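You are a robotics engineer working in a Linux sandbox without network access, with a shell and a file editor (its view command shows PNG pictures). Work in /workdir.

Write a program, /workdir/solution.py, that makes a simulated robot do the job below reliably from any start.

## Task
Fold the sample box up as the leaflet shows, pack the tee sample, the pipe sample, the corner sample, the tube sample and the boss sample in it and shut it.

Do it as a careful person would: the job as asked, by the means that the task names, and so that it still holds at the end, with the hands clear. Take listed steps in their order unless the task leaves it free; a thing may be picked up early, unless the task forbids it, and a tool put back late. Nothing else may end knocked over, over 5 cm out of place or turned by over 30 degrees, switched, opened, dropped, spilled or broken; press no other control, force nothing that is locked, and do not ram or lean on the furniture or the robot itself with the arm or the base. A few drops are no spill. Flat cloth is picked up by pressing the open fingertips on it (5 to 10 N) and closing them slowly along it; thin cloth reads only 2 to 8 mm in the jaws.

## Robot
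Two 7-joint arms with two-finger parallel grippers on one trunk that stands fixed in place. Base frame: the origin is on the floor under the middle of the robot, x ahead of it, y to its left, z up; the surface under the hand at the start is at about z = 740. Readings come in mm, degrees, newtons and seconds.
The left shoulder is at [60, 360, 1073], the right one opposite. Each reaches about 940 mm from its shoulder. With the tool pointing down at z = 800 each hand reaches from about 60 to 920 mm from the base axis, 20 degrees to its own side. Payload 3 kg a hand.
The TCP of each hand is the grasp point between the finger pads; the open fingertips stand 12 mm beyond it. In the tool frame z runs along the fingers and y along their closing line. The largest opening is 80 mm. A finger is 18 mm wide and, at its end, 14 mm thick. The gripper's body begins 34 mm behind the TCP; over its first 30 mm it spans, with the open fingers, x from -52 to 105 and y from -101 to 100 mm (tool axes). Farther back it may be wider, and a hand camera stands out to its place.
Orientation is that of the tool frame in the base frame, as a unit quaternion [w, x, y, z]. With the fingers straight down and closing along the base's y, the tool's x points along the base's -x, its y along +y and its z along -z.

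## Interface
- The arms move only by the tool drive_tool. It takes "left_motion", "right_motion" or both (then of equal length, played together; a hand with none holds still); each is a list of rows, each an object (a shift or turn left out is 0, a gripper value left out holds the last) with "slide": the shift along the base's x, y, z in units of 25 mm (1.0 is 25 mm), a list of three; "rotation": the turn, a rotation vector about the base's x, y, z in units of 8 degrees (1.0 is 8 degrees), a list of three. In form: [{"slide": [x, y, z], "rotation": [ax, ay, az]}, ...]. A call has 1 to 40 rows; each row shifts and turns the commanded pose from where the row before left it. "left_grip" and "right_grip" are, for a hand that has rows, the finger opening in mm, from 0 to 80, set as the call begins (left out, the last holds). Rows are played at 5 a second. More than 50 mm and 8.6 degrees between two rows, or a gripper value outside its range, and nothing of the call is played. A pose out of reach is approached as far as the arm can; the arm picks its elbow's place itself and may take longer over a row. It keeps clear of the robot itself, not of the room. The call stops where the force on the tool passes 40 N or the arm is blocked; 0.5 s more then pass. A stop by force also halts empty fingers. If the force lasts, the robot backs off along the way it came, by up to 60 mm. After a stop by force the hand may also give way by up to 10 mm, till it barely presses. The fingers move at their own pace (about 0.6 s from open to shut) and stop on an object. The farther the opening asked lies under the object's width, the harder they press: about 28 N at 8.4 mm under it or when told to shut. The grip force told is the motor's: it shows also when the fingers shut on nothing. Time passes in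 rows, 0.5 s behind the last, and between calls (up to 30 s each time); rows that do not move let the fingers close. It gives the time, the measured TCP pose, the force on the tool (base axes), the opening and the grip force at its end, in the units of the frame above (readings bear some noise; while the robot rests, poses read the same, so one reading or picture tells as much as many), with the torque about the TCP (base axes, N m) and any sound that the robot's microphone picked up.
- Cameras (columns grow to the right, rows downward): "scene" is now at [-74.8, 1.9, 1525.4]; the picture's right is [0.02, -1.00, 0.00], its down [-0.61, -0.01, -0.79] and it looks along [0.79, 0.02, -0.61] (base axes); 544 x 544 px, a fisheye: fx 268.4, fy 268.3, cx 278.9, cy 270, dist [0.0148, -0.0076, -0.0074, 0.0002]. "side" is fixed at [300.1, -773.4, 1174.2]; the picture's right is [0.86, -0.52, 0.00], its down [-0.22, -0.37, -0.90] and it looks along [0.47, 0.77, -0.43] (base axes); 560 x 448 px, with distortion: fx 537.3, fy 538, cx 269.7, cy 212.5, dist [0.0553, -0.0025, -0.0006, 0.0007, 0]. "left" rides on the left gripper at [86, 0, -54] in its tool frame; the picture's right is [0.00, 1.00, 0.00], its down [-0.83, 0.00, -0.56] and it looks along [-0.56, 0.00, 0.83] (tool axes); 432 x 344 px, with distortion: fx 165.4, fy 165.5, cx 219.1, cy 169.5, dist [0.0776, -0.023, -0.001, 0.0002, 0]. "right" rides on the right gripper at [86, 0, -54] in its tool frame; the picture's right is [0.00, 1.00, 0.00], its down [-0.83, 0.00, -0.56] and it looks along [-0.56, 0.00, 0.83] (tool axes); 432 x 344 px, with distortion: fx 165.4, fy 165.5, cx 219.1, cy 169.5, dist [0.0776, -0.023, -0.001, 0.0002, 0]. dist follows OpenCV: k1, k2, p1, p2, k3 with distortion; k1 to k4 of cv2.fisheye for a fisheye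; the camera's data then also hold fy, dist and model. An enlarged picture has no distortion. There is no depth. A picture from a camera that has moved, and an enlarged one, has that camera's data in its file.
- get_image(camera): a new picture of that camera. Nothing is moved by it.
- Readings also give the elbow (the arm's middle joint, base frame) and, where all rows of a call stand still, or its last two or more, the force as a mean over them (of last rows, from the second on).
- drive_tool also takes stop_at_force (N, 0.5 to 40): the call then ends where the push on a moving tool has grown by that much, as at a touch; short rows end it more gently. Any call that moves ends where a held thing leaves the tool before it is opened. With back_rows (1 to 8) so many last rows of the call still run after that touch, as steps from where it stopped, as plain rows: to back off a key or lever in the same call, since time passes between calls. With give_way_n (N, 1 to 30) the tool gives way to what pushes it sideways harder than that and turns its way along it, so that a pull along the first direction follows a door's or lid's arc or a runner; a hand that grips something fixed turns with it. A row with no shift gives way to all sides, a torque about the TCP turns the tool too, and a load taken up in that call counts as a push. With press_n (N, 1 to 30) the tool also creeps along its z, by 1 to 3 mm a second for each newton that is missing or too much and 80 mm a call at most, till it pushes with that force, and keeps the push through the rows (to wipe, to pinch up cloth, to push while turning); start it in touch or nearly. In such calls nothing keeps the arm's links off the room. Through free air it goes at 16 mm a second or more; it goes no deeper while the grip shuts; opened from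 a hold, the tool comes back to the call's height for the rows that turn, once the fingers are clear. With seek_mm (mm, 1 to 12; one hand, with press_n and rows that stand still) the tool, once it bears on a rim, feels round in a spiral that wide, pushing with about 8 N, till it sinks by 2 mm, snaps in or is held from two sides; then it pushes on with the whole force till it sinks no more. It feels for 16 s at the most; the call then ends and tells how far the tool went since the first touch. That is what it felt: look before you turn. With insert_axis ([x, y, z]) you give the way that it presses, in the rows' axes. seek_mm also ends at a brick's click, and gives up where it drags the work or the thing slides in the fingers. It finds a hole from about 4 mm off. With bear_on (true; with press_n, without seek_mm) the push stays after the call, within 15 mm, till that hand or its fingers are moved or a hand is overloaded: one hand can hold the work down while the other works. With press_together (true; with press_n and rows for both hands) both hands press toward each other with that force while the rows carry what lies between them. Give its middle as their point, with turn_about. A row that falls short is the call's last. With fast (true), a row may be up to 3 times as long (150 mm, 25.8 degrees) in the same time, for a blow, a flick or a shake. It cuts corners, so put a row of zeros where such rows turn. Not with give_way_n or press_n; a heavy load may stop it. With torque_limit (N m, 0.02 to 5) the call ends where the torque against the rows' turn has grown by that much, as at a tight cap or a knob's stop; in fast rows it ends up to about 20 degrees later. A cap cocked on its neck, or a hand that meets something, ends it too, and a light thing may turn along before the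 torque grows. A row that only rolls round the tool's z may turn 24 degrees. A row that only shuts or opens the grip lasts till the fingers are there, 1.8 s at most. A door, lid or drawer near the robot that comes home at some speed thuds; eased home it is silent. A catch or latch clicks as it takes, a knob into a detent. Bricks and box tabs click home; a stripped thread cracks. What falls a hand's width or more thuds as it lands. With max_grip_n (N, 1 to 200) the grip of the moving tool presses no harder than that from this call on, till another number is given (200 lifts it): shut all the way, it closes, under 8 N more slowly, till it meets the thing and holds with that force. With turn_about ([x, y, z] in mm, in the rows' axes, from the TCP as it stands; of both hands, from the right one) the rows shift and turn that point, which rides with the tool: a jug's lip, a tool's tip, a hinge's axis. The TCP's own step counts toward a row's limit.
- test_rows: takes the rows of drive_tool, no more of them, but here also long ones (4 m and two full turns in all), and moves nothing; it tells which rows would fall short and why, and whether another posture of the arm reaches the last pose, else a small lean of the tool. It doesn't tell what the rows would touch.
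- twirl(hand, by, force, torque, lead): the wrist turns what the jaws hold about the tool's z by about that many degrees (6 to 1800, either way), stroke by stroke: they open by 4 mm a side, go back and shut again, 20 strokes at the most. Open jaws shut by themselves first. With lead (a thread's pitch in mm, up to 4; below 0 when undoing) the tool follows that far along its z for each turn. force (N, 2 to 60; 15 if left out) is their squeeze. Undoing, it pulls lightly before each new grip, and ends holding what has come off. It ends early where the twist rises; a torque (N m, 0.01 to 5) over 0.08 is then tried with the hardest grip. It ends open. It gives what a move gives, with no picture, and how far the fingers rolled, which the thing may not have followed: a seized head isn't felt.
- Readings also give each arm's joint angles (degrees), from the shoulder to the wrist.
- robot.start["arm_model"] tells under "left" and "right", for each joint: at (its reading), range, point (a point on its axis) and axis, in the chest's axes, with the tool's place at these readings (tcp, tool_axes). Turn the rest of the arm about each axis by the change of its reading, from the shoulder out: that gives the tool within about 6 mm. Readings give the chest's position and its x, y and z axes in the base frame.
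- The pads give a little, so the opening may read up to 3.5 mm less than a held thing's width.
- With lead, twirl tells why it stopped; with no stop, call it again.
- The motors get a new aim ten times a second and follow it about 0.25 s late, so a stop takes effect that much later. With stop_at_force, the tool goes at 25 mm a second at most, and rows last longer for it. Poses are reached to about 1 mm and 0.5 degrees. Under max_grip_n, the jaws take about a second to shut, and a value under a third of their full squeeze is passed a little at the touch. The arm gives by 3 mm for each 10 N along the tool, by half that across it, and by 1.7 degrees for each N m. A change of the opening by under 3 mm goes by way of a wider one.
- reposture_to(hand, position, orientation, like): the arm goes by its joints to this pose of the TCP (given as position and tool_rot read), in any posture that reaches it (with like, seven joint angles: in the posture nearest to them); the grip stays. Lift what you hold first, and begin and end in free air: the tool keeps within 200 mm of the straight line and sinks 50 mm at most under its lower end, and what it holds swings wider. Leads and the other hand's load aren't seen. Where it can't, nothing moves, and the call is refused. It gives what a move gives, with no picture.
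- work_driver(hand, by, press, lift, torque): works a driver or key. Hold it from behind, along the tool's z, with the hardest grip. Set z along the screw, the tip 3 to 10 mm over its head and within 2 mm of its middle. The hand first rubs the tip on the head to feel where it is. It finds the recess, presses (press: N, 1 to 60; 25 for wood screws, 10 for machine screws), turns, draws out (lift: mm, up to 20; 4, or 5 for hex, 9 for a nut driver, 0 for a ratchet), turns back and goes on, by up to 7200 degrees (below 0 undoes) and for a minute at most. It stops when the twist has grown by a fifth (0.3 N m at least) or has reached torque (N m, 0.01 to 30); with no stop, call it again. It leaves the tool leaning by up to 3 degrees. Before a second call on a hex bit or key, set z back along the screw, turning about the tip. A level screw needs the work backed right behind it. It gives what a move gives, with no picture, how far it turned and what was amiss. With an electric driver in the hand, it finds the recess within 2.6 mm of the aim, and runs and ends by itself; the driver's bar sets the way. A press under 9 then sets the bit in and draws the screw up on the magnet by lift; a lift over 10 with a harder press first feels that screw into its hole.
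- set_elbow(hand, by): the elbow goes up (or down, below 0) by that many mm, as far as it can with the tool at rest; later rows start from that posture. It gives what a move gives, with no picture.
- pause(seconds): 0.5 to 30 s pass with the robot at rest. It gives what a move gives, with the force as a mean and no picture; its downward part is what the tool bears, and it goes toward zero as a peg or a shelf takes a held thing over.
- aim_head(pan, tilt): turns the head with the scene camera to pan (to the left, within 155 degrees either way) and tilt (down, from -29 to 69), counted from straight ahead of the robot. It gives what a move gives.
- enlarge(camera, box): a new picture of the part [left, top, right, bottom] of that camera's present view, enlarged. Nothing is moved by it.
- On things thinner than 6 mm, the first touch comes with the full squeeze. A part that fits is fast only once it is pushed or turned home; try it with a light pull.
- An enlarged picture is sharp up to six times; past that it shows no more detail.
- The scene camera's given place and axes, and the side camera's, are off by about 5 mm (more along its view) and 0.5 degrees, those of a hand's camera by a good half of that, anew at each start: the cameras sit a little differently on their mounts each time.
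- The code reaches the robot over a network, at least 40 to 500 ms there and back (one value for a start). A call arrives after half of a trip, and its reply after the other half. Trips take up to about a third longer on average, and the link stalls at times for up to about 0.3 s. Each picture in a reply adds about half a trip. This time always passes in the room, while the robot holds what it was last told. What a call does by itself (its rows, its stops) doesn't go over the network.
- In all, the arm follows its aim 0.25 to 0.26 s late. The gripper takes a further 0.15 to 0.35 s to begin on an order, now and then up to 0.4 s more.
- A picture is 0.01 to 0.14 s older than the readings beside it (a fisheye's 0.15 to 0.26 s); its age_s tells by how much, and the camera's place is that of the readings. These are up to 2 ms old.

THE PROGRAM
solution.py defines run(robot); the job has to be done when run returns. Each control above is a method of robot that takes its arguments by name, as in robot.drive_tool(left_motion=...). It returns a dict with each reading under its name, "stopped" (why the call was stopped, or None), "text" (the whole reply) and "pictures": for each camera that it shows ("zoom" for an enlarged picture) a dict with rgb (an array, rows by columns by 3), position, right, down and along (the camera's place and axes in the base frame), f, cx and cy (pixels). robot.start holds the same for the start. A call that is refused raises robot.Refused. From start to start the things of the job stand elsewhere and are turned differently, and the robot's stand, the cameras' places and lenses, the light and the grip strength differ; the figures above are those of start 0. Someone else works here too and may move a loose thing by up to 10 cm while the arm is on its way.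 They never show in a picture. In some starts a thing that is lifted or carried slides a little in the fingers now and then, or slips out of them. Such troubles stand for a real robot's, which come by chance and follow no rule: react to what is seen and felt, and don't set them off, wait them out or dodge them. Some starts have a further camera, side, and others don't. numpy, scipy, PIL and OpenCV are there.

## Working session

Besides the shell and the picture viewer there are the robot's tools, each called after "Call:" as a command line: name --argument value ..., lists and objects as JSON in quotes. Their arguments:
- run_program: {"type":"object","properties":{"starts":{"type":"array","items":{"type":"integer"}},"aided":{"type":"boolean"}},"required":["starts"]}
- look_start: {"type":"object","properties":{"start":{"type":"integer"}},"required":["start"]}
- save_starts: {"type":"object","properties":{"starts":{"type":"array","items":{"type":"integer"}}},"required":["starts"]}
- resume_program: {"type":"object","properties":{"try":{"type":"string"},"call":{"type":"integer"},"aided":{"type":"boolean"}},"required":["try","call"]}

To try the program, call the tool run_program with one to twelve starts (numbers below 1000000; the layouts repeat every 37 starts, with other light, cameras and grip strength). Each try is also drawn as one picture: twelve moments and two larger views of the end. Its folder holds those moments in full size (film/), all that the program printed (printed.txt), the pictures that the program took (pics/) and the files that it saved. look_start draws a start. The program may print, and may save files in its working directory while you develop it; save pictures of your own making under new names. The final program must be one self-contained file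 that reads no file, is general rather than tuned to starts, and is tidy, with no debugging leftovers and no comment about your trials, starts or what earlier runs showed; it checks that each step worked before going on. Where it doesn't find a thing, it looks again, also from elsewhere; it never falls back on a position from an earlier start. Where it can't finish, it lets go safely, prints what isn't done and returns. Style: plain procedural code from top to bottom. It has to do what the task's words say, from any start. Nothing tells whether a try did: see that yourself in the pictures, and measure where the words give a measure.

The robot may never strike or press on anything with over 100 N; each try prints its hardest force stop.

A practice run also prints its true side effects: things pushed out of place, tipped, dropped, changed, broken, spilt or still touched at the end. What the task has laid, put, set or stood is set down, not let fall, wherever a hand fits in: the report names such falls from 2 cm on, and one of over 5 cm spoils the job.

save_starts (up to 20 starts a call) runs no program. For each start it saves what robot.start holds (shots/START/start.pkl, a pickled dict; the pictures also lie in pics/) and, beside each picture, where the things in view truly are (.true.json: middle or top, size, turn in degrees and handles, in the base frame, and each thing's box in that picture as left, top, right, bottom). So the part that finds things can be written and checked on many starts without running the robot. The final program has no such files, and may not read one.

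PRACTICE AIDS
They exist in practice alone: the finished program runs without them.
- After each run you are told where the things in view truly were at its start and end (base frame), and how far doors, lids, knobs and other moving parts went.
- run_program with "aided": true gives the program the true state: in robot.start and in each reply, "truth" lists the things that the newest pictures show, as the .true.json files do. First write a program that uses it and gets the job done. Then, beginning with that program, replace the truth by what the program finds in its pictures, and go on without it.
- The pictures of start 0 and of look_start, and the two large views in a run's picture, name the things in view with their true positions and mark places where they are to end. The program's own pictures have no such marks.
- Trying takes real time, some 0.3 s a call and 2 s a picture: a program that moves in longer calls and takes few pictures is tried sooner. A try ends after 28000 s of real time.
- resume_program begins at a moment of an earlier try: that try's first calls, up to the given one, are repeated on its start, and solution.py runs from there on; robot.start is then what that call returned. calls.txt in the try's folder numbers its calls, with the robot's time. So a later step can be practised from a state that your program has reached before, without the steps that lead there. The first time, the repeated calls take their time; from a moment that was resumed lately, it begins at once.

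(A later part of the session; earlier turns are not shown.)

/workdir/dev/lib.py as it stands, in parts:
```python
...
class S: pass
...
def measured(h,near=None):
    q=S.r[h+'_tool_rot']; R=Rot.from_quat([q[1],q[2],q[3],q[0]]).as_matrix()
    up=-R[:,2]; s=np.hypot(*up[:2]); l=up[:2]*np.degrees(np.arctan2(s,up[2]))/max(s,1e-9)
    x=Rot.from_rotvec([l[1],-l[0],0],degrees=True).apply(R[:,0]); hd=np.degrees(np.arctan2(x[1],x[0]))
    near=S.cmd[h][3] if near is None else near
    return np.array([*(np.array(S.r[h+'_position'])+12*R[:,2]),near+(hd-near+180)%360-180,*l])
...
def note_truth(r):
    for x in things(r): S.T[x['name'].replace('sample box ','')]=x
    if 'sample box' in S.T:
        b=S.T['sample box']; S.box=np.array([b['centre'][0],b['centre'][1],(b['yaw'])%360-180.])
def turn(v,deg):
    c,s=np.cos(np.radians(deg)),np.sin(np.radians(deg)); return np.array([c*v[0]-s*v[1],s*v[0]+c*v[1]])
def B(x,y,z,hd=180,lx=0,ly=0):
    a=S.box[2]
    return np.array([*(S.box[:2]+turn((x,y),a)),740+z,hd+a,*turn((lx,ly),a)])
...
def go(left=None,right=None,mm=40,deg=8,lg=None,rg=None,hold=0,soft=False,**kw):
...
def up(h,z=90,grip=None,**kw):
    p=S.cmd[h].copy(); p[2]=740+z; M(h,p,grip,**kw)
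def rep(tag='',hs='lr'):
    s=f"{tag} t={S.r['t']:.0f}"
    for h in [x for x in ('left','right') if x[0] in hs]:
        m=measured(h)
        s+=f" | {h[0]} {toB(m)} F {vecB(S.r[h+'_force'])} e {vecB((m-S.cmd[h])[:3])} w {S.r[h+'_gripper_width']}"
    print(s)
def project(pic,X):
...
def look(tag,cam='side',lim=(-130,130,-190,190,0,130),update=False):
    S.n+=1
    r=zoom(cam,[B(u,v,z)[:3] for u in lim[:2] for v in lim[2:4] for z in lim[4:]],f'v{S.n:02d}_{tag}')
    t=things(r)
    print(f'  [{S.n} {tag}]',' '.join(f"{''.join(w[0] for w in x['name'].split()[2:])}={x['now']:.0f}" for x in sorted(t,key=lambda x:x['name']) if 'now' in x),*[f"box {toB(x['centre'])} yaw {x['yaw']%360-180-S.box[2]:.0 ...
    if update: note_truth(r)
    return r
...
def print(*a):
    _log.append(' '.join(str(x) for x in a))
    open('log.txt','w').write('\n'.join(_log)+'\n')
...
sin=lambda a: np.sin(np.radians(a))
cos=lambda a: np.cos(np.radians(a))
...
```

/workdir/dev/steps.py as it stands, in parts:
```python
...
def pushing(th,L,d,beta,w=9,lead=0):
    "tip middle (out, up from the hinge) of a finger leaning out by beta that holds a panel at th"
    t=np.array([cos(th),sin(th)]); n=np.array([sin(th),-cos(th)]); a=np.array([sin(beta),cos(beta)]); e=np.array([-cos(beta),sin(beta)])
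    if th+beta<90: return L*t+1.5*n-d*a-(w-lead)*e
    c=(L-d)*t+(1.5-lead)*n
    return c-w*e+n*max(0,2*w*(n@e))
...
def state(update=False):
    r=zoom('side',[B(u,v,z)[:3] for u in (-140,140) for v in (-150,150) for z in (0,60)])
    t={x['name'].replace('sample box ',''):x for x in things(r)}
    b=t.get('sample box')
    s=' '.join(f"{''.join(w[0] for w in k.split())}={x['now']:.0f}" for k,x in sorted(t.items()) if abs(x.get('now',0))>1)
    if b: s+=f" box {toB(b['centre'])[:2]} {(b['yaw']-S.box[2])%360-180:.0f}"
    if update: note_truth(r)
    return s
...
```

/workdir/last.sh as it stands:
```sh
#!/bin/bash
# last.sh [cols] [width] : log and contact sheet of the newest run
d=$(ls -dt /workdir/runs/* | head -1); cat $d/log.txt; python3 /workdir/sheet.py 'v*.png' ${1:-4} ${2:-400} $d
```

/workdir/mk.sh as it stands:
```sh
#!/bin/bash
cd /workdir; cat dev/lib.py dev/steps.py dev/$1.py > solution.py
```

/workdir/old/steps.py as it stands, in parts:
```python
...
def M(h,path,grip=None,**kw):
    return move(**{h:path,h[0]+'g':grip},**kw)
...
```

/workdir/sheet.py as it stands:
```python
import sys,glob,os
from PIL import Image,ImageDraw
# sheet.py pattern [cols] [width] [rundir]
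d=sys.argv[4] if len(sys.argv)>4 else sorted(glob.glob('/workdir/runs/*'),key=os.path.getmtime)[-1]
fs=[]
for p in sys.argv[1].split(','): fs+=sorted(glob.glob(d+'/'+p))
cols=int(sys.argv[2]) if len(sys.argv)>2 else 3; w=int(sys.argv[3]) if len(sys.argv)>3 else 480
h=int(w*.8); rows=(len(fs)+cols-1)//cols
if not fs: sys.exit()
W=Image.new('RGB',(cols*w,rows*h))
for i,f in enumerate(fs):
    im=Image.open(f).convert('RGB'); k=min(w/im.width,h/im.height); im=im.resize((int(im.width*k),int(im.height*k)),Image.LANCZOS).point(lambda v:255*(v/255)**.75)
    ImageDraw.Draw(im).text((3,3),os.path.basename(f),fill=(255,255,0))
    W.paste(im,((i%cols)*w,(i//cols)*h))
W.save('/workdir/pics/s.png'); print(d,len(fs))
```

View /workdir/pics/steps1.png

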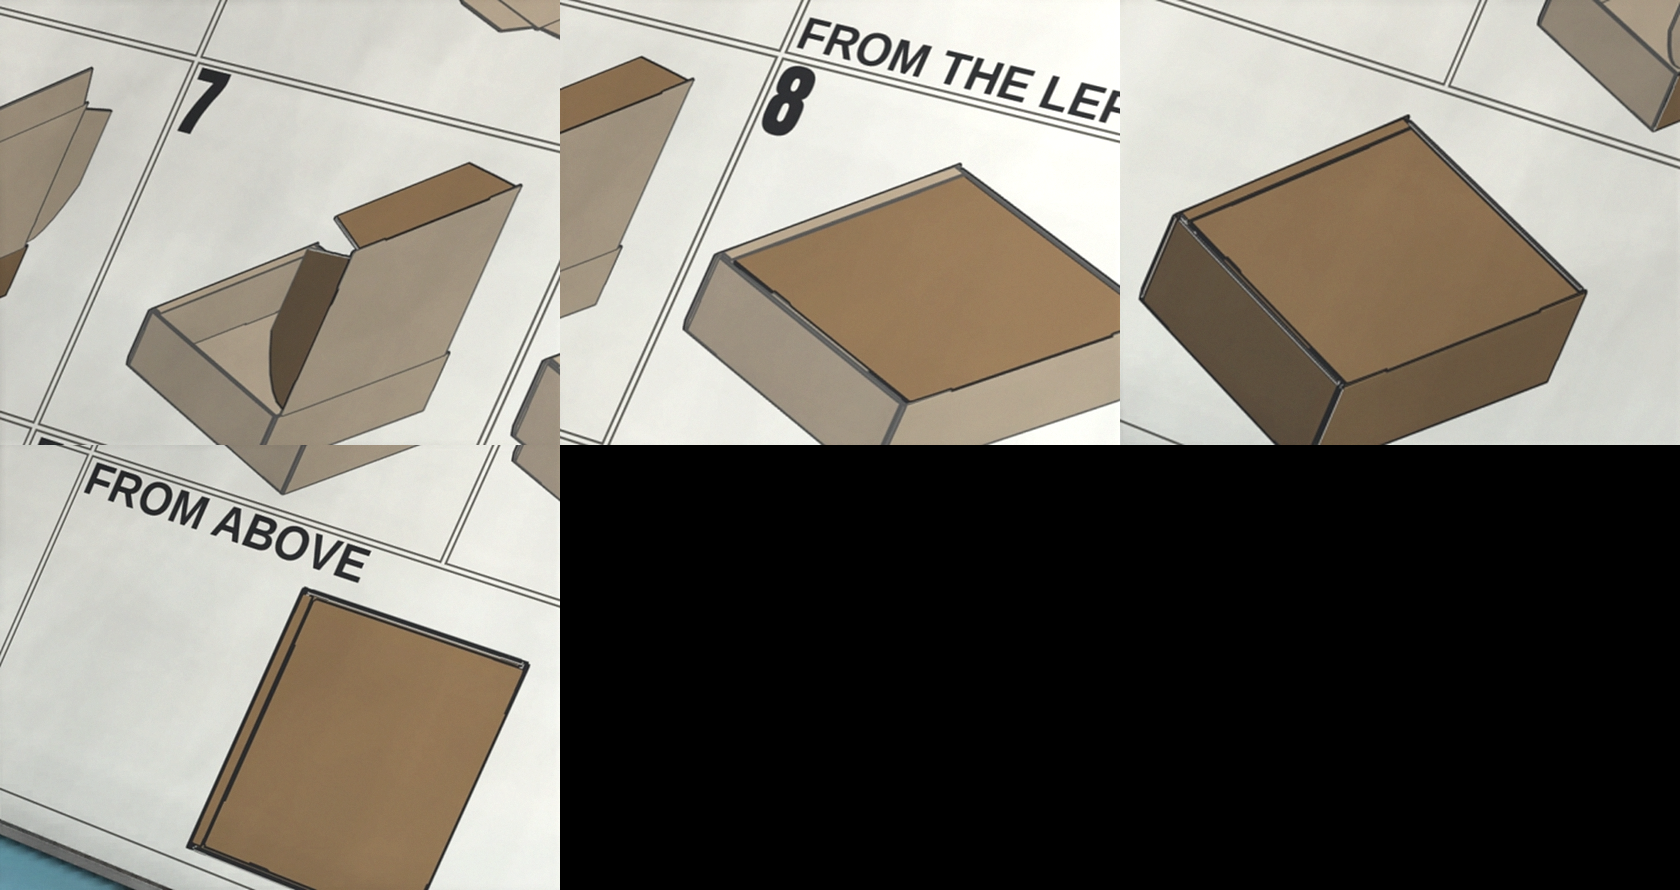

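View /workdir/pics/steps0.png

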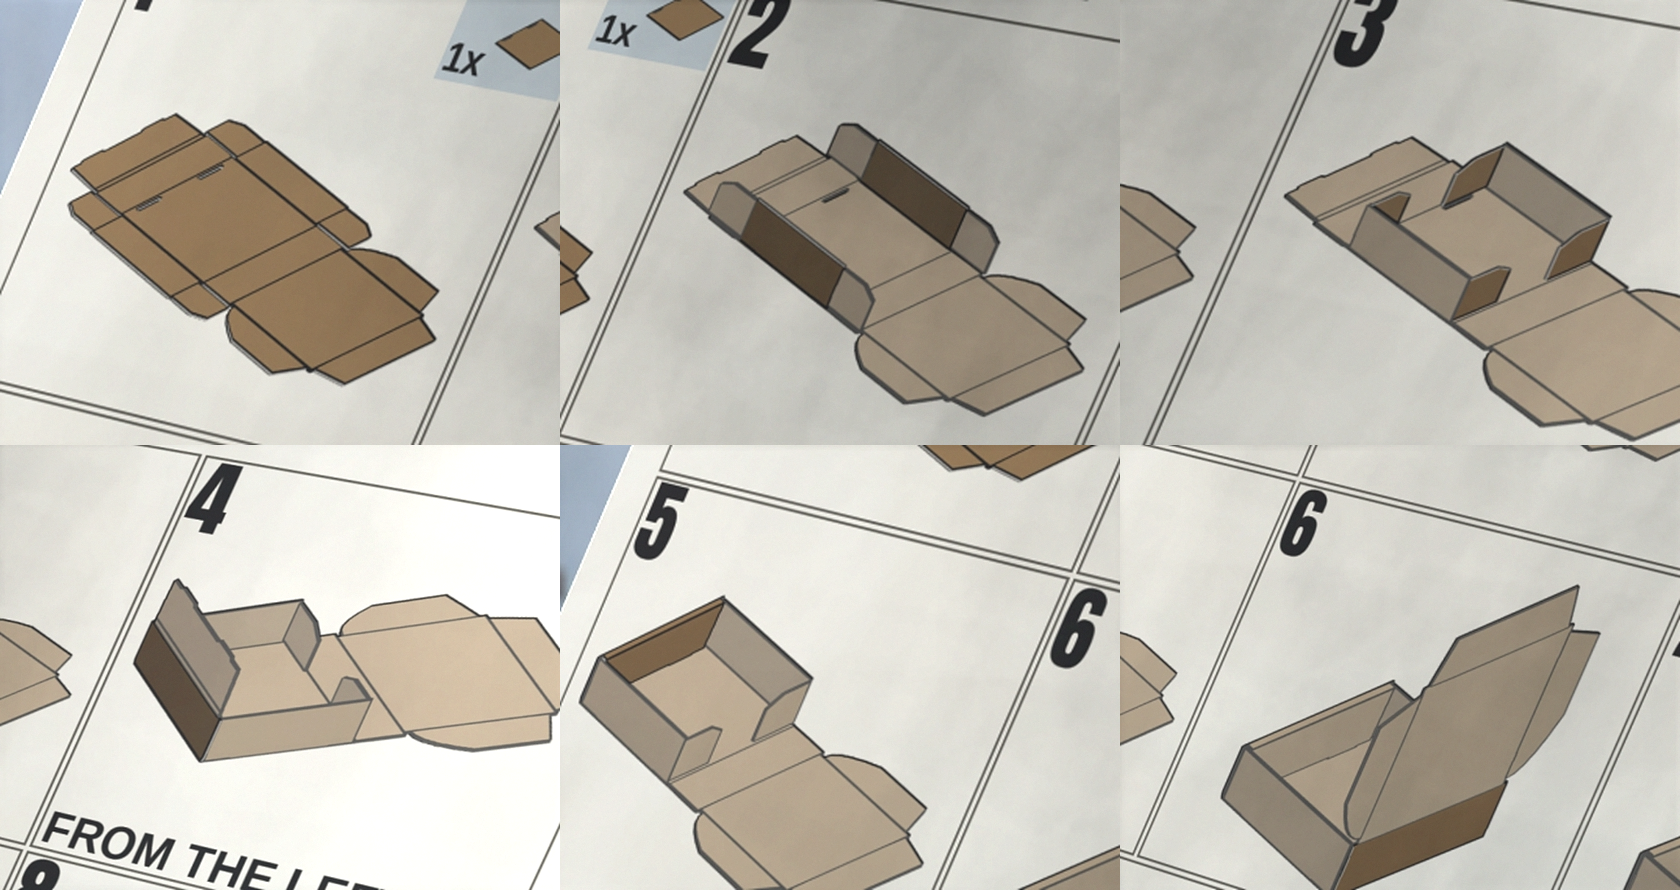

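```bash
cd /workdir && python3 -c "
import json,pickle,numpy as np
t=json.load(open('shots/10/pics/000_scene.true.json'))
print(type(t), list(t.keys()) if isinstance(t,dict) else len(t))
for x in (t['things'] if isinstance(t,dict) else t):
    if 'box' not in x['name'] or x['name']=='sample box': print(x)
L=pickle.load(open('layouts.pkl','rb'))
for k,v in L.items():
    print(k,round(v['edge']),np.round(v['box'])[:2],round(v['yaw']),np.round(np.array(v['samples'])[:,:2]).astype(int).tolist())
"; ls shots/10 shots/10/pics; cat runs/031_start10/printed.txt | head -30
```

```text
<class 'dict'> ['time_s', 'things']
{'name': 'sample box', 'centre': [580.0, -180.0, 741.0], 'size': [183.0, 163.0, 3.0], 'yaw': -178.0, 'tilt': 0, 'foot_top_z': [740.0, 743.0], 'box': [392, 241, 437, 294]}
{'name': 'tee sample', 'centre': [473.0, 99.0, 755.0], 'size': [44.0, 38.0, 30.0], 'yaw': 21.0, 'tilt': 0, 'foot_top_z': [740.0, 770.0], 'box': [334, 247, 344, 262]}
{'name': 'pipe sample', 'centre': [426.0, 270.0, 755.0], 'size': [42.0, 42.0, 30.0], 'yaw': 73.0, 'tilt': 0, 'foot_top_z': [740.0, 770.0], 'box': [284, 238, 297, 252]}
{'name': 'corner sample', 'centre': [703.0, 52.0, 755.0], 'size': [44.0, 32.0, 30.0], 'yaw': 73.0, 'tilt': 0, 'foot_top_z': [740.0, 770.0], 'box': [363, 214, 376, 226]}
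{'name': 'tube sample', 'centre': [616.0, 116.0, 755.0], 'size': [46.0, 30.0, 30.0], 'yaw': -82.0, 'tilt': 0, 'foot_top_z': [740.0, 770.0], 'box': [342, 220, 355, 234]}
{'name': 'boss sample', 'centre': [539.0, 154.0, 754.0], 'size': [40.0, 40.0, 28.0], 'yaw': 12.0, 'tilt': 0, 'foot_top_z': [740.0, 768.0], 'box': [326, 232, 337, 243]}
0 490 [706. -92.] 170 [[576, 105], [629, 189], [736, 311], [830, 137], [748, 146]]
1 352 [ 530. -255.] -150 [[543, 31], [542, 239], [421, 83], [744, -72], [622, 95]]
2 400 [638. -89.] -173 [[695, 250], [737, 113], [636, 353], [458, 249], [534, 204]]
3 400 [ 625. -304.] -179 [[511, 68], [721, 168], [592, 18], [435, 1], [642, 137]]
4 400 [579. -86.] -168 [[595, 140], [737, 60], [826, 79], [678, 182], [563, 221]]
5 400 [ 588. -163.] 149 [[467, 293], [635, 157], [689, 85], [441, 49], [493, 128]]
6 397 [ 601. -142.] -25 [[468, 93], [606, 371], [540, 196], [458, 171], [605, 212]]
7 508 [ 716. -190.] 160 [[683, 40], [817, 3], [828, 136], [630, 150], [741, 129]]
8 460 [ 617. -108.] -152 [[569, 293], [870, 105], [801, 279], [731, 193], [598, 130]]
9 397 [ 546. -191.] -162 [[755, 213], [716, 54], [483, 185], [535, 87], [554, 163]]
10 352 [ 580. -180.] -178 [[473, 99], [426, 270], [703, 52], [616, 116], [539, 154]]
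11 499 [ 663. -128.] -169 [[593, 220], [604, 100], [726, 157], [789, 94], [590, 329]]
12 412 [ 548. -118.] -177 [[617, 182], [503, 157], [608, 102], [712, 199], [488, 276]]
13 493 [ 682. -104.] 173 [[880, 72], [562, 97], [676, 116], [753, 271], [873, 242]]
14 442 [ 587. -118.] -162 [[718, 178], [811, 135], [529, 205], [751, 275], [593, 268]]
15 454 [ 663. -192.] 141 [[595, 211], [513, 77], [669, 79], [685, 195], [826, 100]]
16 454 [683. -81.] 179 [[677, 309], [850, 211], [562, 132], [729, 175], [792, 286]]
17 502 [ 707. -117.] 172 [[773, 227], [550, 197], [566, 82], [635, 238], [895, 109]]
18 394 [ 605. -190.] -176 [[737, 184], [447, 175], [764, 31], [559, 180], [663, 248]]
19 454 [ 682. -243.] -174 [[603, -13], [512, 22], [730, 76], [575, 93], [760, 2]]
20 406 [ 580. -202.] 153 [[737, -18], [576, 127], [482, 172], [768, 178], [455, 17]]
21 400 [ 646. -227.] 168 [[794, 65], [499, 87], [716, 203], [694, 47], [469, 158]]
22 442 [ 687. -266.] 155 [[645, 32], [745, 98], [749, -17], [528, -20], [828, 70]]
23 397 [ 644. -185.] -166 [[628, 46], [621, 174], [715, 83], [483, 176], [518, 51]]
24 442 [ 630. -190.] -147 [[619, 171], [501, 83], [841, 168], [710, 77], [658, 259]]
25 493 [ 675. -276.] -152 [[648, 286], [800, 213], [872, 30], [599, -2], [726, 242]]
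26 343 [ 644. -242.] -159 [[399, 79], [522, 0], [558, 133], [406, -49], [653, -4]]
27 493 [ 655. -172.] -2 [[825, 211], [540, 134], [893, 155], [566, 206], [671, 202]]
28 364 [ 553. -264.] 169 [[478, -8], [628, 150], [523, 150], [692, 196], [561, 34]]
29 400 [ 620. -215.] 171 [[785, 103], [651, 98], [717, 198], [496, 219], [483, 128]]
30 352 [ 667. -138.] -171 [[481, 235], [683, 125], [427, 132], [561, 145], [455, 66]]
31 415 [ 551. -154.] -173 [[531, 254], [486, 131], [684, 352], [766, 140], [660, 138]]
32 403 [544. -64.] -162 [[604, 287], [519, 273], [717, 174], [704, 262], [795, 296]]
33 403 [ 671. -164.] 148 [[666, 213], [497, 138], [618, 317], [743, 85], [532, 296]]
34 397 [ 615. -236.] 178 [[630, 87], [477, 121], [580, 154], [774, 32], [676, 0]]
35 394 [ 640. -252.] 179 [[597, 84], [726, 21], [466, 25], [599, 235], [751, 101]]
36 493 [ 698. -105.] 174 [[646, 120], [660, 238], [589, 200], [652, 307], [738, 118]]
shots/10:
pics
start.pkl

shots/10/pics:
000_left.json
000_left.png
000_left.true.json
000_right.json
000_right.png
000_right.true.json
000_scene.json
000_scene.png
000_scene.true.json
000_side.json
000_side.png
000_side.true.json
```

View /workdir/runs/031_start10/v13_open.png

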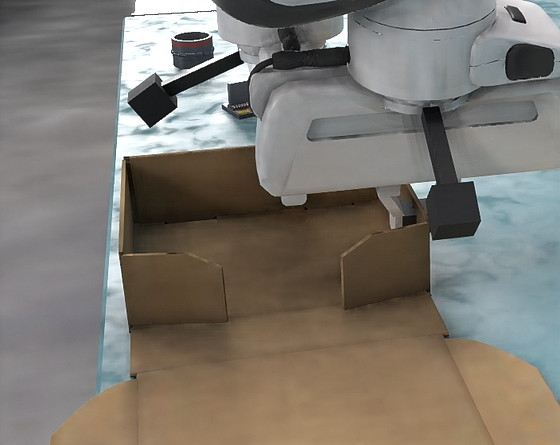

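```bash
cd /workdir && cat >> dev/steps.py <<'EOF'
def about_front(p,a,y0=83):
    y,z=turn((p[1]-y0,p[2]),-a)
    return B(p[0],y0+y,z,p[3],p[4],p[5]+a)
def back_wall():
    G=(0,78.5,22,180,0,0)
    M('left',B(*G),30); M('left',B(*G),0,hold=4); rep('front','l')
    M('left',about_front(G,8),mm=4,deg=2,hold=1); look('tilt',lim=(-130,130,-340,100,0,130))
    def A(th,tilt=0,lead=1.5,d=14):
        hy,hz=turn((164.5,1.5),tilt); beta=np.interp(th,[20,90],[18,30]); u,z=pushing(th,247,d,beta,9,lead)
        return B(0,83-hy-u,hz+z,270,0,-beta)
    p=A(5,8,-10,25); p[2]=860
    M('right',[p,A(5,8,-10,25)],0,hold=1)
    M('right',[A(t,8,2,25) for t in (5,7,9,12,15,18,22)],mm=5); rep('under'); look('under',lim=(-130,130,-340,100,0,130))
    go(right=[A(22+(8-t)*1.5,t,2,20) for t in (6,4,2,0,0)],left=[about_front(G,t) for t in (6,4,2,0)]+[B(0,78.5,19,180)],mm=8); rep('down')
    M('right',[A(t) for t in range(35,101,5)],mm=20,hold=10); rep('100'); look('100',lim=(-130,130,-340,100,0,250))
    M('right',[A(t,0,0) for t in range(90,39,-10)]+[A(40,0,-15)],mm=25,hold=1); look('rest',lim=(-130,130,-340,100,0,250))
    M('left',B(*G),30,hold=3); up('left',150)
EOF
cat > dev/e10.py <<'EOF'
def main():
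    S.box=np.array([460.,-228,0]); S.cmd['left'][3]=measured('left',180)[3]; S.cmd['right'][3]=measured('right',270)[3]
    M('right',B(92,-45,30,270,0,-12),30,hold=3); M('right',[B(92,-60,100,270,0,-12),B(0,-340,130,270,0,-18)])
    back_wall()
    for n,(x,y) in enumerate([(473,99),(426,270),(703,52),(616,116),(539,154)]):
        M('left',np.array([x,y,860,180,0,0]),80,hold=1)
        r=S.robot.get_image(camera='left'); uv=project(r['pictures']['left'],[[x,y,755]])[0]
        r=S.robot.enlarge(camera='left',box=[int(uv[0]-45),int(uv[1]-45),int(uv[0]+45),int(uv[1]+45)])
        Image.fromarray(r['pictures']['zoom']['rgb']).save(f'w{n}.png')
    print(state(True))
EOF
./mk.sh e10
```

```text
(no output)
```

Call:
resume_program --try "runs/031_start10" --call 134 --aided true

```text
start 10: the program ran to its end; ended at 363 s after 33 calls; force stops 0; side effects: none; picture: runs/032_start10/film.png
truly, at the start (base frame, mm): sample box middle [580.0, -180.0, 741.0], turned -178.0 degrees; tee sample middle [473.0, 99.0, 755.0], turned 21.0 degrees; sample box inside top [580.0, -182.0, 743.0], turned -178.0 degrees; pipe sample middle [426.0, 270.0, 755.0], turned 73.0 degrees; corner sample middle [703.0, 52.0, 755.0], turned 73.0 degrees; tube sample middle [616.0, 116.0, 755.0], turned -82.0 degrees; boss sample middle [539.0, 154.0, 754.0], turned 12.0 degrees; sample box right side middle [463.0, -185.0, 741.0], turned to 0.0 degrees (shut 90.0, open 0.0); sample box right back ear middle [468.0, -292.0, 741.0], turned to 0.0 degrees (shut 90.0, open 0.0); sample box right front ear middle [458.0, -78.0, 741.0], turned to -0.0 degrees (shut 90.0, open 0.0); sample box back wall middle [584.0, -288.0, 741.0], turned to -0.0 degrees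 (shut 90.0, open 0.0); sample box front wall middle [575.0, -73.0, 741.0], turned to -0.0 degrees (shut 90.0, open 0.0); sample box wall top middle [574.0, -44.0, 741.0], turned to -0.0 degrees (shut 90.0, open 0.0); sample box inner wall middle [573.0, -16.0, 741.0], turned to -0.0 degrees (shut 90.0, open 0.0); sample box left side middle [697.0, -175.0, 741.0], turned to 0.0 degrees (shut 90.0, open 0.0); sample box right lid wing middle [482.0, -397.0, 741.0], turned to 0.0 degrees (shut 90.0, open 0.0)
truly, at the end (base frame, mm): sample box middle [461.0, -227.0, 741.0], turned -180.0 degrees; tee sample middle [473.0, 99.0, 755.0], turned 21.0 degrees; sample box inside top [461.0, -229.0, 743.0], turned -180.0 degrees; pipe sample middle [426.0, 270.0, 755.0], turned 73.0 degrees; corner sample middle [703.0, 52.0, 755.0], turned 73.0 degrees; tube sample middle [616.0, 116.0, 755.0], turned -82.0 degrees; boss sample middle [539.0, 154.0, 754.0], turned 12.0 degrees; sample box lid flap middle [463.0, -528.0, 787.0], turned to 1.1 degrees (shut 90.0, open 0.0); sample box lid middle [462.0, -434.0, 762.0], turned to 15.1 degrees (shut 90.0, open 0.0); sample box right lid wing middle [356.0, -438.0, 762.0], turned to 0.2 degrees (shut 90.0, open 0.0); sample box left lid wing middle [569.0, -436.0, 762.0], turned to 0.2 degrees (shut 90.0, open 0.0); sample box back wall middle [462.0, -335.0, 741.0], turned to -0.0 degrees (shut 90.0, open 0.0); sample box right back ear middle [397.0, -313.0, 768.0], turned to 76.5 degrees (shut 90.0, open 0.0); sample box left back ear middle [526.0, -312.0, 768.0], turned to 76.0 degrees (shut 90.0, open 0.0); sample box wall top middle [460.0, -149.0, 793.0], turned to 79.3 degrees (shut 90.0, open 0.0); sample box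 front wall middle [460.0, -146.0, 767.0], turned to 89.5 degrees (shut 90.0, open 0.0)
truly, parts that move: sample box right side turns from 90 (shut) to 0 (open) degrees: 0 at the start, 0 to 90.4 on the way, 88.8 at the end; sample box right back ear turns from 90 (shut) to 0 (open) degrees: 0 at the start, 0 to 76.8 on the way, 76.5 at the end; sample box right front ear turns from 90 (shut) to 0 (open) degrees: -0 at the start, -0 to 97.3 on the way, 89.6 at the end; sample box back wall turns from 90 (shut) to 0 (open) degrees: -0 at the start, -0.2 to 7.6 on the way, -0 at the end; sample box front wall turns from 90 (shut) to 0 (open) degrees: -0 at the start, -0 to 90.5 on the way, 89.5 at the end; sample box wall top turns from 90 (shut) to 0 (open) degrees: -0 at the start, -0 to 98.1 on the way, 79.3 at the end; sample box inner wall turns from 90 (shut) to 0 (open) degrees: -0 at the start, -0 to 107.7 on the way, 99.8 at the end; sample box left side turns from 90 (shut) to 0 (open) degrees: 0 at the start, 0 to 90.1 on the way, 88.8 at the end
```

```bash
cd /workdir && ./last.sh 4 400 && python3 - <<'EOF'
from PIL import Image
a=Image.open('/workdir/pics/s.png'); ims=[Image.open(f'/workdir/runs/032_start10/w{n}.png').resize((320,320)) for n in range(5)]
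o=Image.new('RGB',(1600,a.height+320)); o.paste(a,(0,0))
for i,m in enumerate(ims): o.paste(m,(320*i,a.height))
o.save('/workdir/pics/s.png')
EOF
```

```text
front t=315 | l [ 0.  79.  21.8] F [0.7 0.5 0.4] e [ 0.   0.5 -0.2] w 9.4
  [1 tilt] fw=90 iw=102 lfe=90 ls=90 l=-1 lf=0 rfe=90 rs=89 wt=78 box [ 0.  3. 13.] yaw 1 tilt 8
under t=324 | l [ 0.5 83.2 22.2] F [ 0.7  3.  -0.1] e [ 0.5  1.6 -0.2] w 9.5 | r [   1.6 -309.4   88.3] F [-0.3 -2.3  0.9] e [ 1.6 -1.4 -1.3] w 0.0
  [2 under] fw=90 iw=102 lfe=90 ls=90 l=8 lf=1 rfe=90 rs=89 wt=78 box [ 1.  3. 12.] yaw 1 tilt 8
down t=328 | l [ 0.6 79.  21.8] F [-0.4  1.4  3.8] e [0.6 0.5 2.8] w 9.5 | r [   0.2 -287.   116. ] F [-0.6 -1.3 -0.9] e [ 0.2 -0.3 -1.2] w 0.0
  text: heard: click, click
100 t=336 | l [ 0.7 78.8 21.8] F [0.4 0.1 6.9] e [0.7 0.3 2.8] w 9.5 | r [ -0.2 -50.1 224.9] F [ 1.2 -0.3 -0.9] e [-0.2 -1.3 -1.6] w 0.0
  [3 100] fw=90 iw=101 lbe=76 lfe=90 ls=89 rbe=76 rfe=90 rs=89 wt=79 box [1. 0. 2.] yaw 0 tilt 0
  [4 rest] fw=90 iw=101 lfe=90 ls=89 l=15 lf=1 rfe=90 rs=89 wt=79 box [1. 0. 2.] yaw 1 tilt 0
lbe=76 lfe=90 l=15 lf=1 rbe=76 wt=79 box [1. 1.] 0
/workdir/runs/032_start10 4
```

View /workdir/pics/s.png

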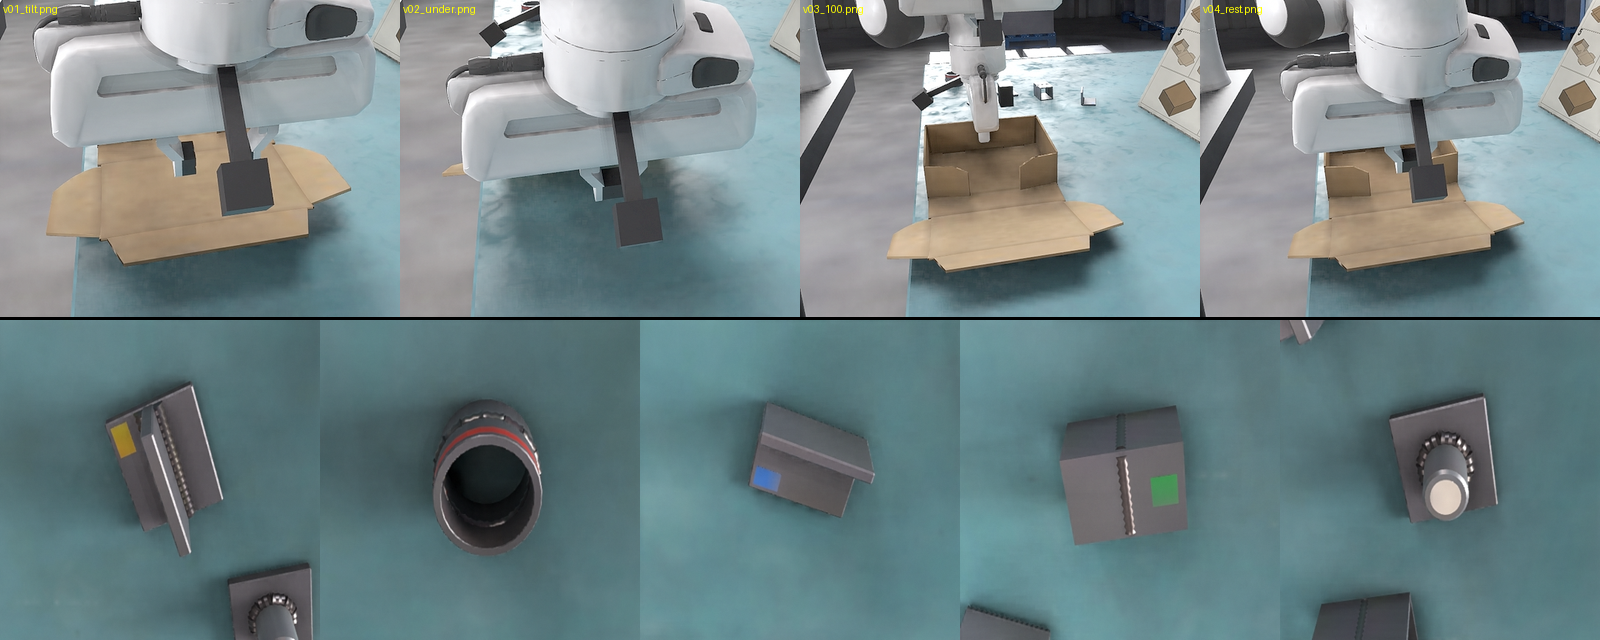

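```bash
cd /workdir
cat >> dev/steps.py <<'EOF'
def twist_ear(h,s,e,end=156,a0=0):
    def Q(a,z=34,r=49):
        hd=90*e+s*e*a
        return B(s*92+r*cos(hd),e*78.2+r*sin(hd),z,hd+{(1,-1):360,(-1,-1):180,(1,1):0,(-1,1):0}[s,e])
    M(h,[Q(a0,100)],50); M(h,Q(a0),mm=25)
    M(h,Q(a0),0,hold=4); rep('ear',h[0])
    M(h,[Q(a) for a in list(range(a0+5,end,5))+[end]],hold=25); rep('twist',h[0]); print('   torque',S.r[h+'_wrist_torque']); look('twist')
    M(h,[Q(a) for a in range(end-10,92,-10)]+[Q(92)])
    M(h,Q(92),30,hold=3); up(h,100); print(state(True))
def carry(h,G,goal,lift=1):
    a=S.box.copy(); goal=np.array(goal,float); path=[]
    for k in np.linspace(0,1,12)[1:]:
        S.box=a+(goal-a)*k; path.append(B(G[0],G[1],G[2]+lift*(k<1),*G[3:]))
    M(h,path,mm=15,deg=4,hold=2); rep('moved',h[0])
def pack():
    h='left'; side=1
    for name,slot,opening,width in (('corner',(48,30),30,5),('tee',(-48,30),30,5),('boss',(0,30),40,16),('tube',(-32,-30),55,30),('pipe',(30,-30),66,42)):
        t=S.T[name+' sample']; c=np.array(t['centre'][:2]); yaw=t['yaw'] if name!='pipe' else 90
        hd=(yaw-20)%180+20; off=np.zeros(2)
        if name=='corner':
            off=turn((0,13.5),yaw); side=1 if abs((hd-yaw+180)%360-180)<90 else -1
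        if name in('corner','tee'): slot=(slot[0]*side,slot[1])
        p=np.array([*(c+off),752,hd,0,0]); q=p+[0,0,80,0,0,0]
        M(h,q,opening); M(h,p,mm=20); M(h,p,0,hold=4); M(h,q,mm=20,hold=3); rep(name,'l')
        d=turn(off,90-hd)
        M(h,B(slot[0]+d[0],slot[1]+d[1],92,90)); M(h,B(slot[0]+d[0],slot[1]+d[1],19,90),mm=20)
        M(h,B(slot[0]+d[0],slot[1]+d[1],14.5,90),mm=2,hold=2); rep('set','l')
        M(h,S.cmd[h],S.r['left_gripper_width']+9,hold=3); up(h,92)
    look('packed')
EOF
cat > dev/e10.py <<'EOF'
def main():
    S.box=np.array([460.,-228,0]); S.cmd['left'][3]=measured('left',180)[3]; S.cmd['right'][3]=measured('right',270)[3]
    M('right',B(92,-45,30,270,0,-12),30,hold=3); M('right',[B(92,-60,100,270,0,-12),B(0,-160,130,270,0,-18)])
    G=(0,78.5,22,180,0,0)
    M('left',B(*G),30); M('left',B(*G),0,hold=4); rep('front','l'); carry('left',G,(470,-100,0)); M('left',B(0,78.5,19,180))
    twist_ear('right',1,-1,a0=76); twist_ear('right',-1,-1,a0=76)
    back_wall(); M('right',B(0,-380,250,270))
    for c in ('scene','left'): note_truth(S.robot.get_image(camera=c))
    pack()
EOF
./mk.sh e10
```

```text
(no output)
```

Call:
resume_program --try "runs/031_start10" --call 134 --aided true

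```text
start 10: the program ran to its end; ended at 323 s after 9 calls; force stops 1, the hardest at 40 N; side effects: sample box front is still touched; sample box inner is still touched; picture: runs/033_start10/film.png
truly, at the start (base frame, mm): sample box middle [580.0, -180.0, 741.0], turned -178.0 degrees; tee sample middle [473.0, 99.0, 755.0], turned 21.0 degrees; sample box inside top [580.0, -182.0, 743.0], turned -178.0 degrees; pipe sample middle [426.0, 270.0, 755.0], turned 73.0 degrees; corner sample middle [703.0, 52.0, 755.0], turned 73.0 degrees; tube sample middle [616.0, 116.0, 755.0], turned -82.0 degrees; boss sample middle [539.0, 154.0, 754.0], turned 12.0 degrees; sample box right side middle [463.0, -185.0, 741.0], turned to 0.0 degrees (shut 90.0, open 0.0); sample box right back ear middle [468.0, -292.0, 741.0], turned to 0.0 degrees (shut 90.0, open 0.0); sample box right front ear middle [458.0, -78.0, 741.0], turned to -0.0 degrees (shut 90.0, open 0.0); sample box back wall middle [584.0, -288.0, 741.0], turned to -0.0 degrees (shut 90.0, open 0.0); sample box front wall middle [575.0, -73.0, 741.0], turned to -0.0 degrees (shut 90.0, open 0.0); sample box wall top middle [574.0, -44.0, 741.0], turned to -0.0 degrees (shut 90.0, open 0.0); sample box inner wall middle [573.0, -16.0, 741.0], turned to -0.0 degrees (shut 90.0, open 0.0); sample box left side middle [697.0, -175.0, 741.0], turned to 0.0 degrees (shut 90.0, open 0.0); sample box right lid wing middle [482.0, -397.0, 741.0], turned to 0.0 degrees (shut 90.0, open 0.0)
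truly, at the end (base frame, mm): sample box middle [473.0, -98.0, 742.0], turned -179.0 degrees; tee sample middle [473.0, 99.0, 755.0], turned 21.0 degrees; sample box inside top [473.0, -100.0, 743.0], turned -179.0 degrees; pipe sample middle [426.0, 270.0, 755.0], turned 73.0 degrees; corner sample middle [703.0, 52.0, 755.0], turned 73.0 degrees; tube sample middle [616.0, 116.0, 755.0], turned -82.0 degrees; boss sample middle [539.0, 154.0, 754.0], turned 12.0 degrees; sample box inner wall middle [471.0, -23.0, 769.0], turned to 101.3 degrees (shut 90.0, open 0.0); sample box front wall middle [471.0, -16.0, 767.0], turned to 89.7 degrees (shut 90.0, open 0.0); sample box wall top middle [471.0, -20.0, 793.0], turned to 79.1 degrees (shut 90.0, open 0.0); sample box left front ear middle [534.0, -19.0, 767.0], turned to 89.6 degrees (shut 90.0, open 0.0); sample box right front ear middle [409.0, -21.0, 768.0], turned to 89.6 degrees (shut 90.0, open 0.0); sample box left back ear middle [538.0, -182.0, 767.0], turned to 75.6 degrees (shut 90.0, open 0.0); sample box back wall middle [475.0, -205.0, 742.0], turned to -0.2 degrees (shut 90.0, open 0.0); sample box left side middle [564.0, -96.0, 767.0], turned to 89.6 degrees (shut 90.0, open 0.0); sample box right side middle [381.0, -100.0, 767.0], turned to 88.7 degrees (shut 90.0, open 0.0)
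truly, parts that move: sample box right side turns from 90 (shut) to 0 (open) degrees: 0 at the start, 0 to 88.7 on the way, 88.7 at the end; sample box right back ear turns from 90 (shut) to 0 (open) degrees: 0 at the start, 0 to 0 on the way, 0 at the end; sample box right front ear turns from 90 (shut) to 0 (open) degrees: -0 at the start, -0 to 89.6 on the way, 89.6 at the end; sample box back wall turns from 90 (shut) to 0 (open) degrees: -0 at the start, -0.3 to 0.1 on the way, -0.2 at the end; sample box front wall turns from 90 (shut) to 0 (open) degrees: -0 at the start, -0 to 89.7 on the way, 89.7 at the end; sample box wall top turns from 90 (shut) to 0 (open) degrees: -0 at the start, -0 to 79.2 on the way, 79.1 at the end; sample box inner wall turns from 90 (shut) to 0 (open) degrees: -0 at the start, -0 to 102 on the way, 101.3 at the end; sample box left side turns from 90 (shut) to 0 (open) degrees: 0 at the start, 0 to 89.7 on the way, 89.6 at the end
```

```bash
cd /workdir && ./last.sh 2 560
```

```text
front t=314 | l [-0.4 78.4 20.9] F [0.2 1.8 2.6] e [-0.4 -0.1 -1.1] w 9.5
moved t=318 | l [ 1.  78.  21.7] F [0.9 0.6 0. ] e [ 1.  -0.5 -0.3] w 9.5
  stopped: stopped in row 12 (right hand): the force on the tool passed its limit at 40 N (the readin
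ABORT stopped
  [1 abort] bw=-0 fw=90 iw=101 lbe=76 lfe=90 ls=90 rfe=90 rs=89 wt=79 box [3. 2. 2.] yaw 1 tilt 0
/workdir/runs/033_start10 1
```

View /workdir/pics/s.png

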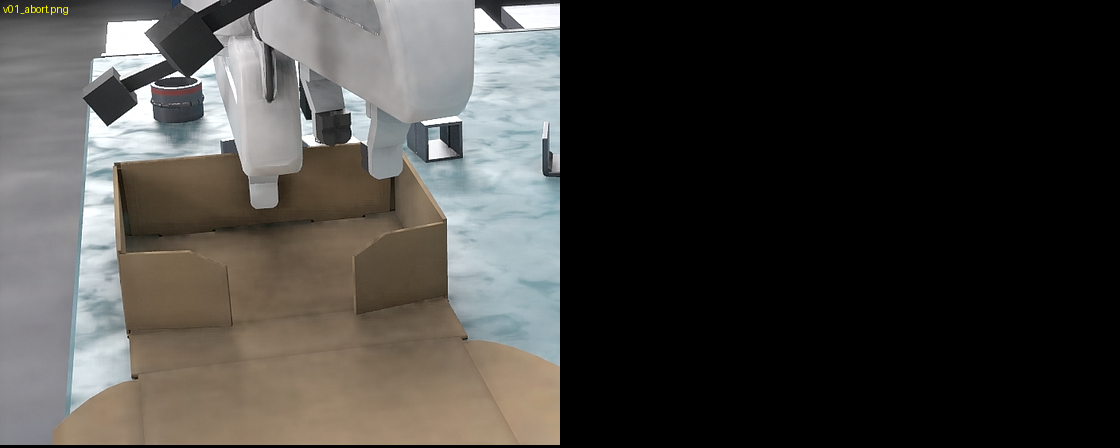

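```bash
cd /workdir && cat > t7.py <<'EOF'
import pickle,numpy as np
L=pickle.load(open('layouts.pkl','rb'))
def top(S,cx,hw,front,gap):
    best=1e9
    for x,y in S:
        dx=max(0,abs(x-cx)-hw)
        if dx<gap: best=min(best,y-front-np.sqrt(gap*gap-dx*dx))
    return best
for k,v in L.items():
    S=np.array(v['samples'])[:,:2]; e=v['edge']
    c1=e+113; y1=min(top(S,c1,93,191,60),top(S,c1,143,138,60),-100)
    c2=max(e+70,460); y2=min(top(S,c2,93,191,60),top(S,c2+50,30,191,85),-100)
    d=lambda x,y: round(np.hypot(x-60,y-360))
    print(k,round(e),np.round(v['box'])[:2],round(v['yaw']),'| y1',round(y1),'near',d(c1-66,y1+5),'hold',d(c1-38,y1+30),'| y2',round(y2),'ear',d(c2+67,y2+43),'roll',d(c2+25,y2+79),'same pose ear',d(c1+67,y1+43))
EOF
python3 t7.py
```

```text
0 490 [706. -92.] 170 | y1 -146 near 692 hold 694 | y2 -171 ear 748 roll 693 same pose ear 766
1 352 [ 530. -255.] -150 | y1 -220 near 667 hold 661 | y2 -245 ear 731 roll 676 same pose ear 715
2 400 [638. -89.] -173 | y1 -100 near 597 hold 598 | y2 -100 ear 634 roll 578 same pose ear 667
3 400 [ 625. -304.] -179 | y1 -250 near 718 hold 713 | y2 -255 ear 745 roll 690 same pose ear 769
4 400 [579. -86.] -168 | y1 -111 near 606 hold 606 | y2 -123 ear 649 roll 594 same pose ear 673
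5 400 [ 588. -163.] 149 | y1 -202 near 678 hold 675 | y2 -211 ear 712 roll 657 same pose ear 735
6 397 [ 601. -142.] -25 | y1 -158 near 641 hold 639 | y2 -181 ear 687 roll 632 same pose ear 702
7 508 [ 716. -190.] 160 | y1 -211 near 752 hold 752 | y2 -232 ear 802 roll 747 same pose ear 820
8 460 [ 617. -108.] -152 | y1 -121 near 653 hold 655 | y2 -146 ear 709 roll 654 same pose ear 727
9 397 [ 546. -191.] -162 | y1 -164 near 646 hold 643 | y2 -189 ear 693 roll 638 same pose ear 706
10 352 [ 580. -180.] -178 | y1 -152 near 610 hold 606 | y2 -177 ear 680 roll 625 same pose ear 665
11 499 [ 663. -128.] -169 | y1 -151 near 702 hold 704 | y2 -176 ear 758 roll 703 same pose ear 776
12 412 [ 548. -118.] -177 | y1 -149 near 643 hold 642 | y2 -160 ear 683 roll 628 same pose ear 707
13 493 [ 682. -104.] 173 | y1 -154 near 700 hold 702 | y2 -176 ear 754 roll 699 same pose ear 773
14 442 [ 587. -118.] -162 | y1 -100 near 625 hold 627 | y2 -100 ear 666 roll 610 same pose ear 700
15 454 [ 663. -192.] 141 | y1 -174 near 689 hold 688 | y2 -193 ear 736 roll 681 same pose ear 755
16 454 [683. -81.] 179 | y1 -119 near 647 hold 649 | y2 -144 ear 703 roll 648 same pose ear 721
17 502 [ 707. -117.] 172 | y1 -169 near 717 hold 719 | y2 -190 ear 770 roll 714 same pose ear 789
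18 394 [ 605. -190.] -176 | y1 -100 near 593 hold 593 | y2 -100 ear 629 roll 574 same pose ear 662
19 454 [ 682. -243.] -174 | y1 -264 near 760 hold 757 | y2 -289 ear 806 roll 751 same pose ear 817
20 406 [ 580. -202.] 153 | y1 -234 near 708 hold 704 | y2 -248 ear 744 roll 689 same pose ear 762
21 400 [ 646. -227.] 168 | y1 -164 near 647 hold 645 | y2 -189 ear 695 roll 640 same pose ear 708
22 442 [ 687. -266.] 155 | y1 -271 near 759 hold 755 | y2 -296 ear 803 roll 749 same pose ear 813
23 397 [ 644. -185.] -166 | y1 -200 near 675 hold 671 | y2 -225 ear 720 roll 665 same pose ear 731
24 442 [ 630. -190.] -147 | y1 -168 near 676 hold 676 | y2 -187 ear 724 roll 668 same pose ear 742
25 493 [ 675. -276.] -152 | y1 -253 near 775 hold 773 | y2 -278 ear 824 roll 769 same pose ear 837
26 343 [ 644. -242.] -159 | y1 -300 near 733 hold 725 | y2 -300 ear 774 roll 720 same pose ear 771
27 493 [ 655. -172.] -2 | y1 -117 near 673 hold 677 | y2 -130 ear 725 roll 669 same pose ear 751
28 364 [ 553. -264.] 169 | y1 -259 near 707 hold 700 | y2 -284 ear 761 roll 707 same pose ear 752
29 400 [ 620. -215.] 171 | y1 -133 near 623 hold 622 | y2 -148 ear 666 roll 611 same pose ear 687
30 352 [ 667. -138.] -171 | y1 -185 near 638 hold 632 | y2 -206 ear 701 roll 647 same pose ear 689
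31 415 [ 551. -154.] -173 | y1 -120 near 622 hold 622 | y2 -143 ear 673 roll 618 same pose ear 691
32 403 [544. -64.] -162 | y1 -100 near 599 hold 600 | y2 -100 ear 636 roll 581 same pose ear 669
33 403 [ 671. -164.] 148 | y1 -113 near 609 hold 609 | y2 -138 ear 661 roll 606 same pose ear 677
34 397 [ 615. -236.] 178 | y1 -193 near 669 hold 666 | y2 -154 ear 669 roll 613 same pose ear 727
35 394 [ 640. -252.] 179 | y1 -226 near 695 hold 690 | y2 -249 ear 736 roll 682 same pose ear 748
36 493 [ 698. -105.] 174 | y1 -131 near 683 hold 686 | y2 -156 ear 741 roll 685 same pose ear 759
```

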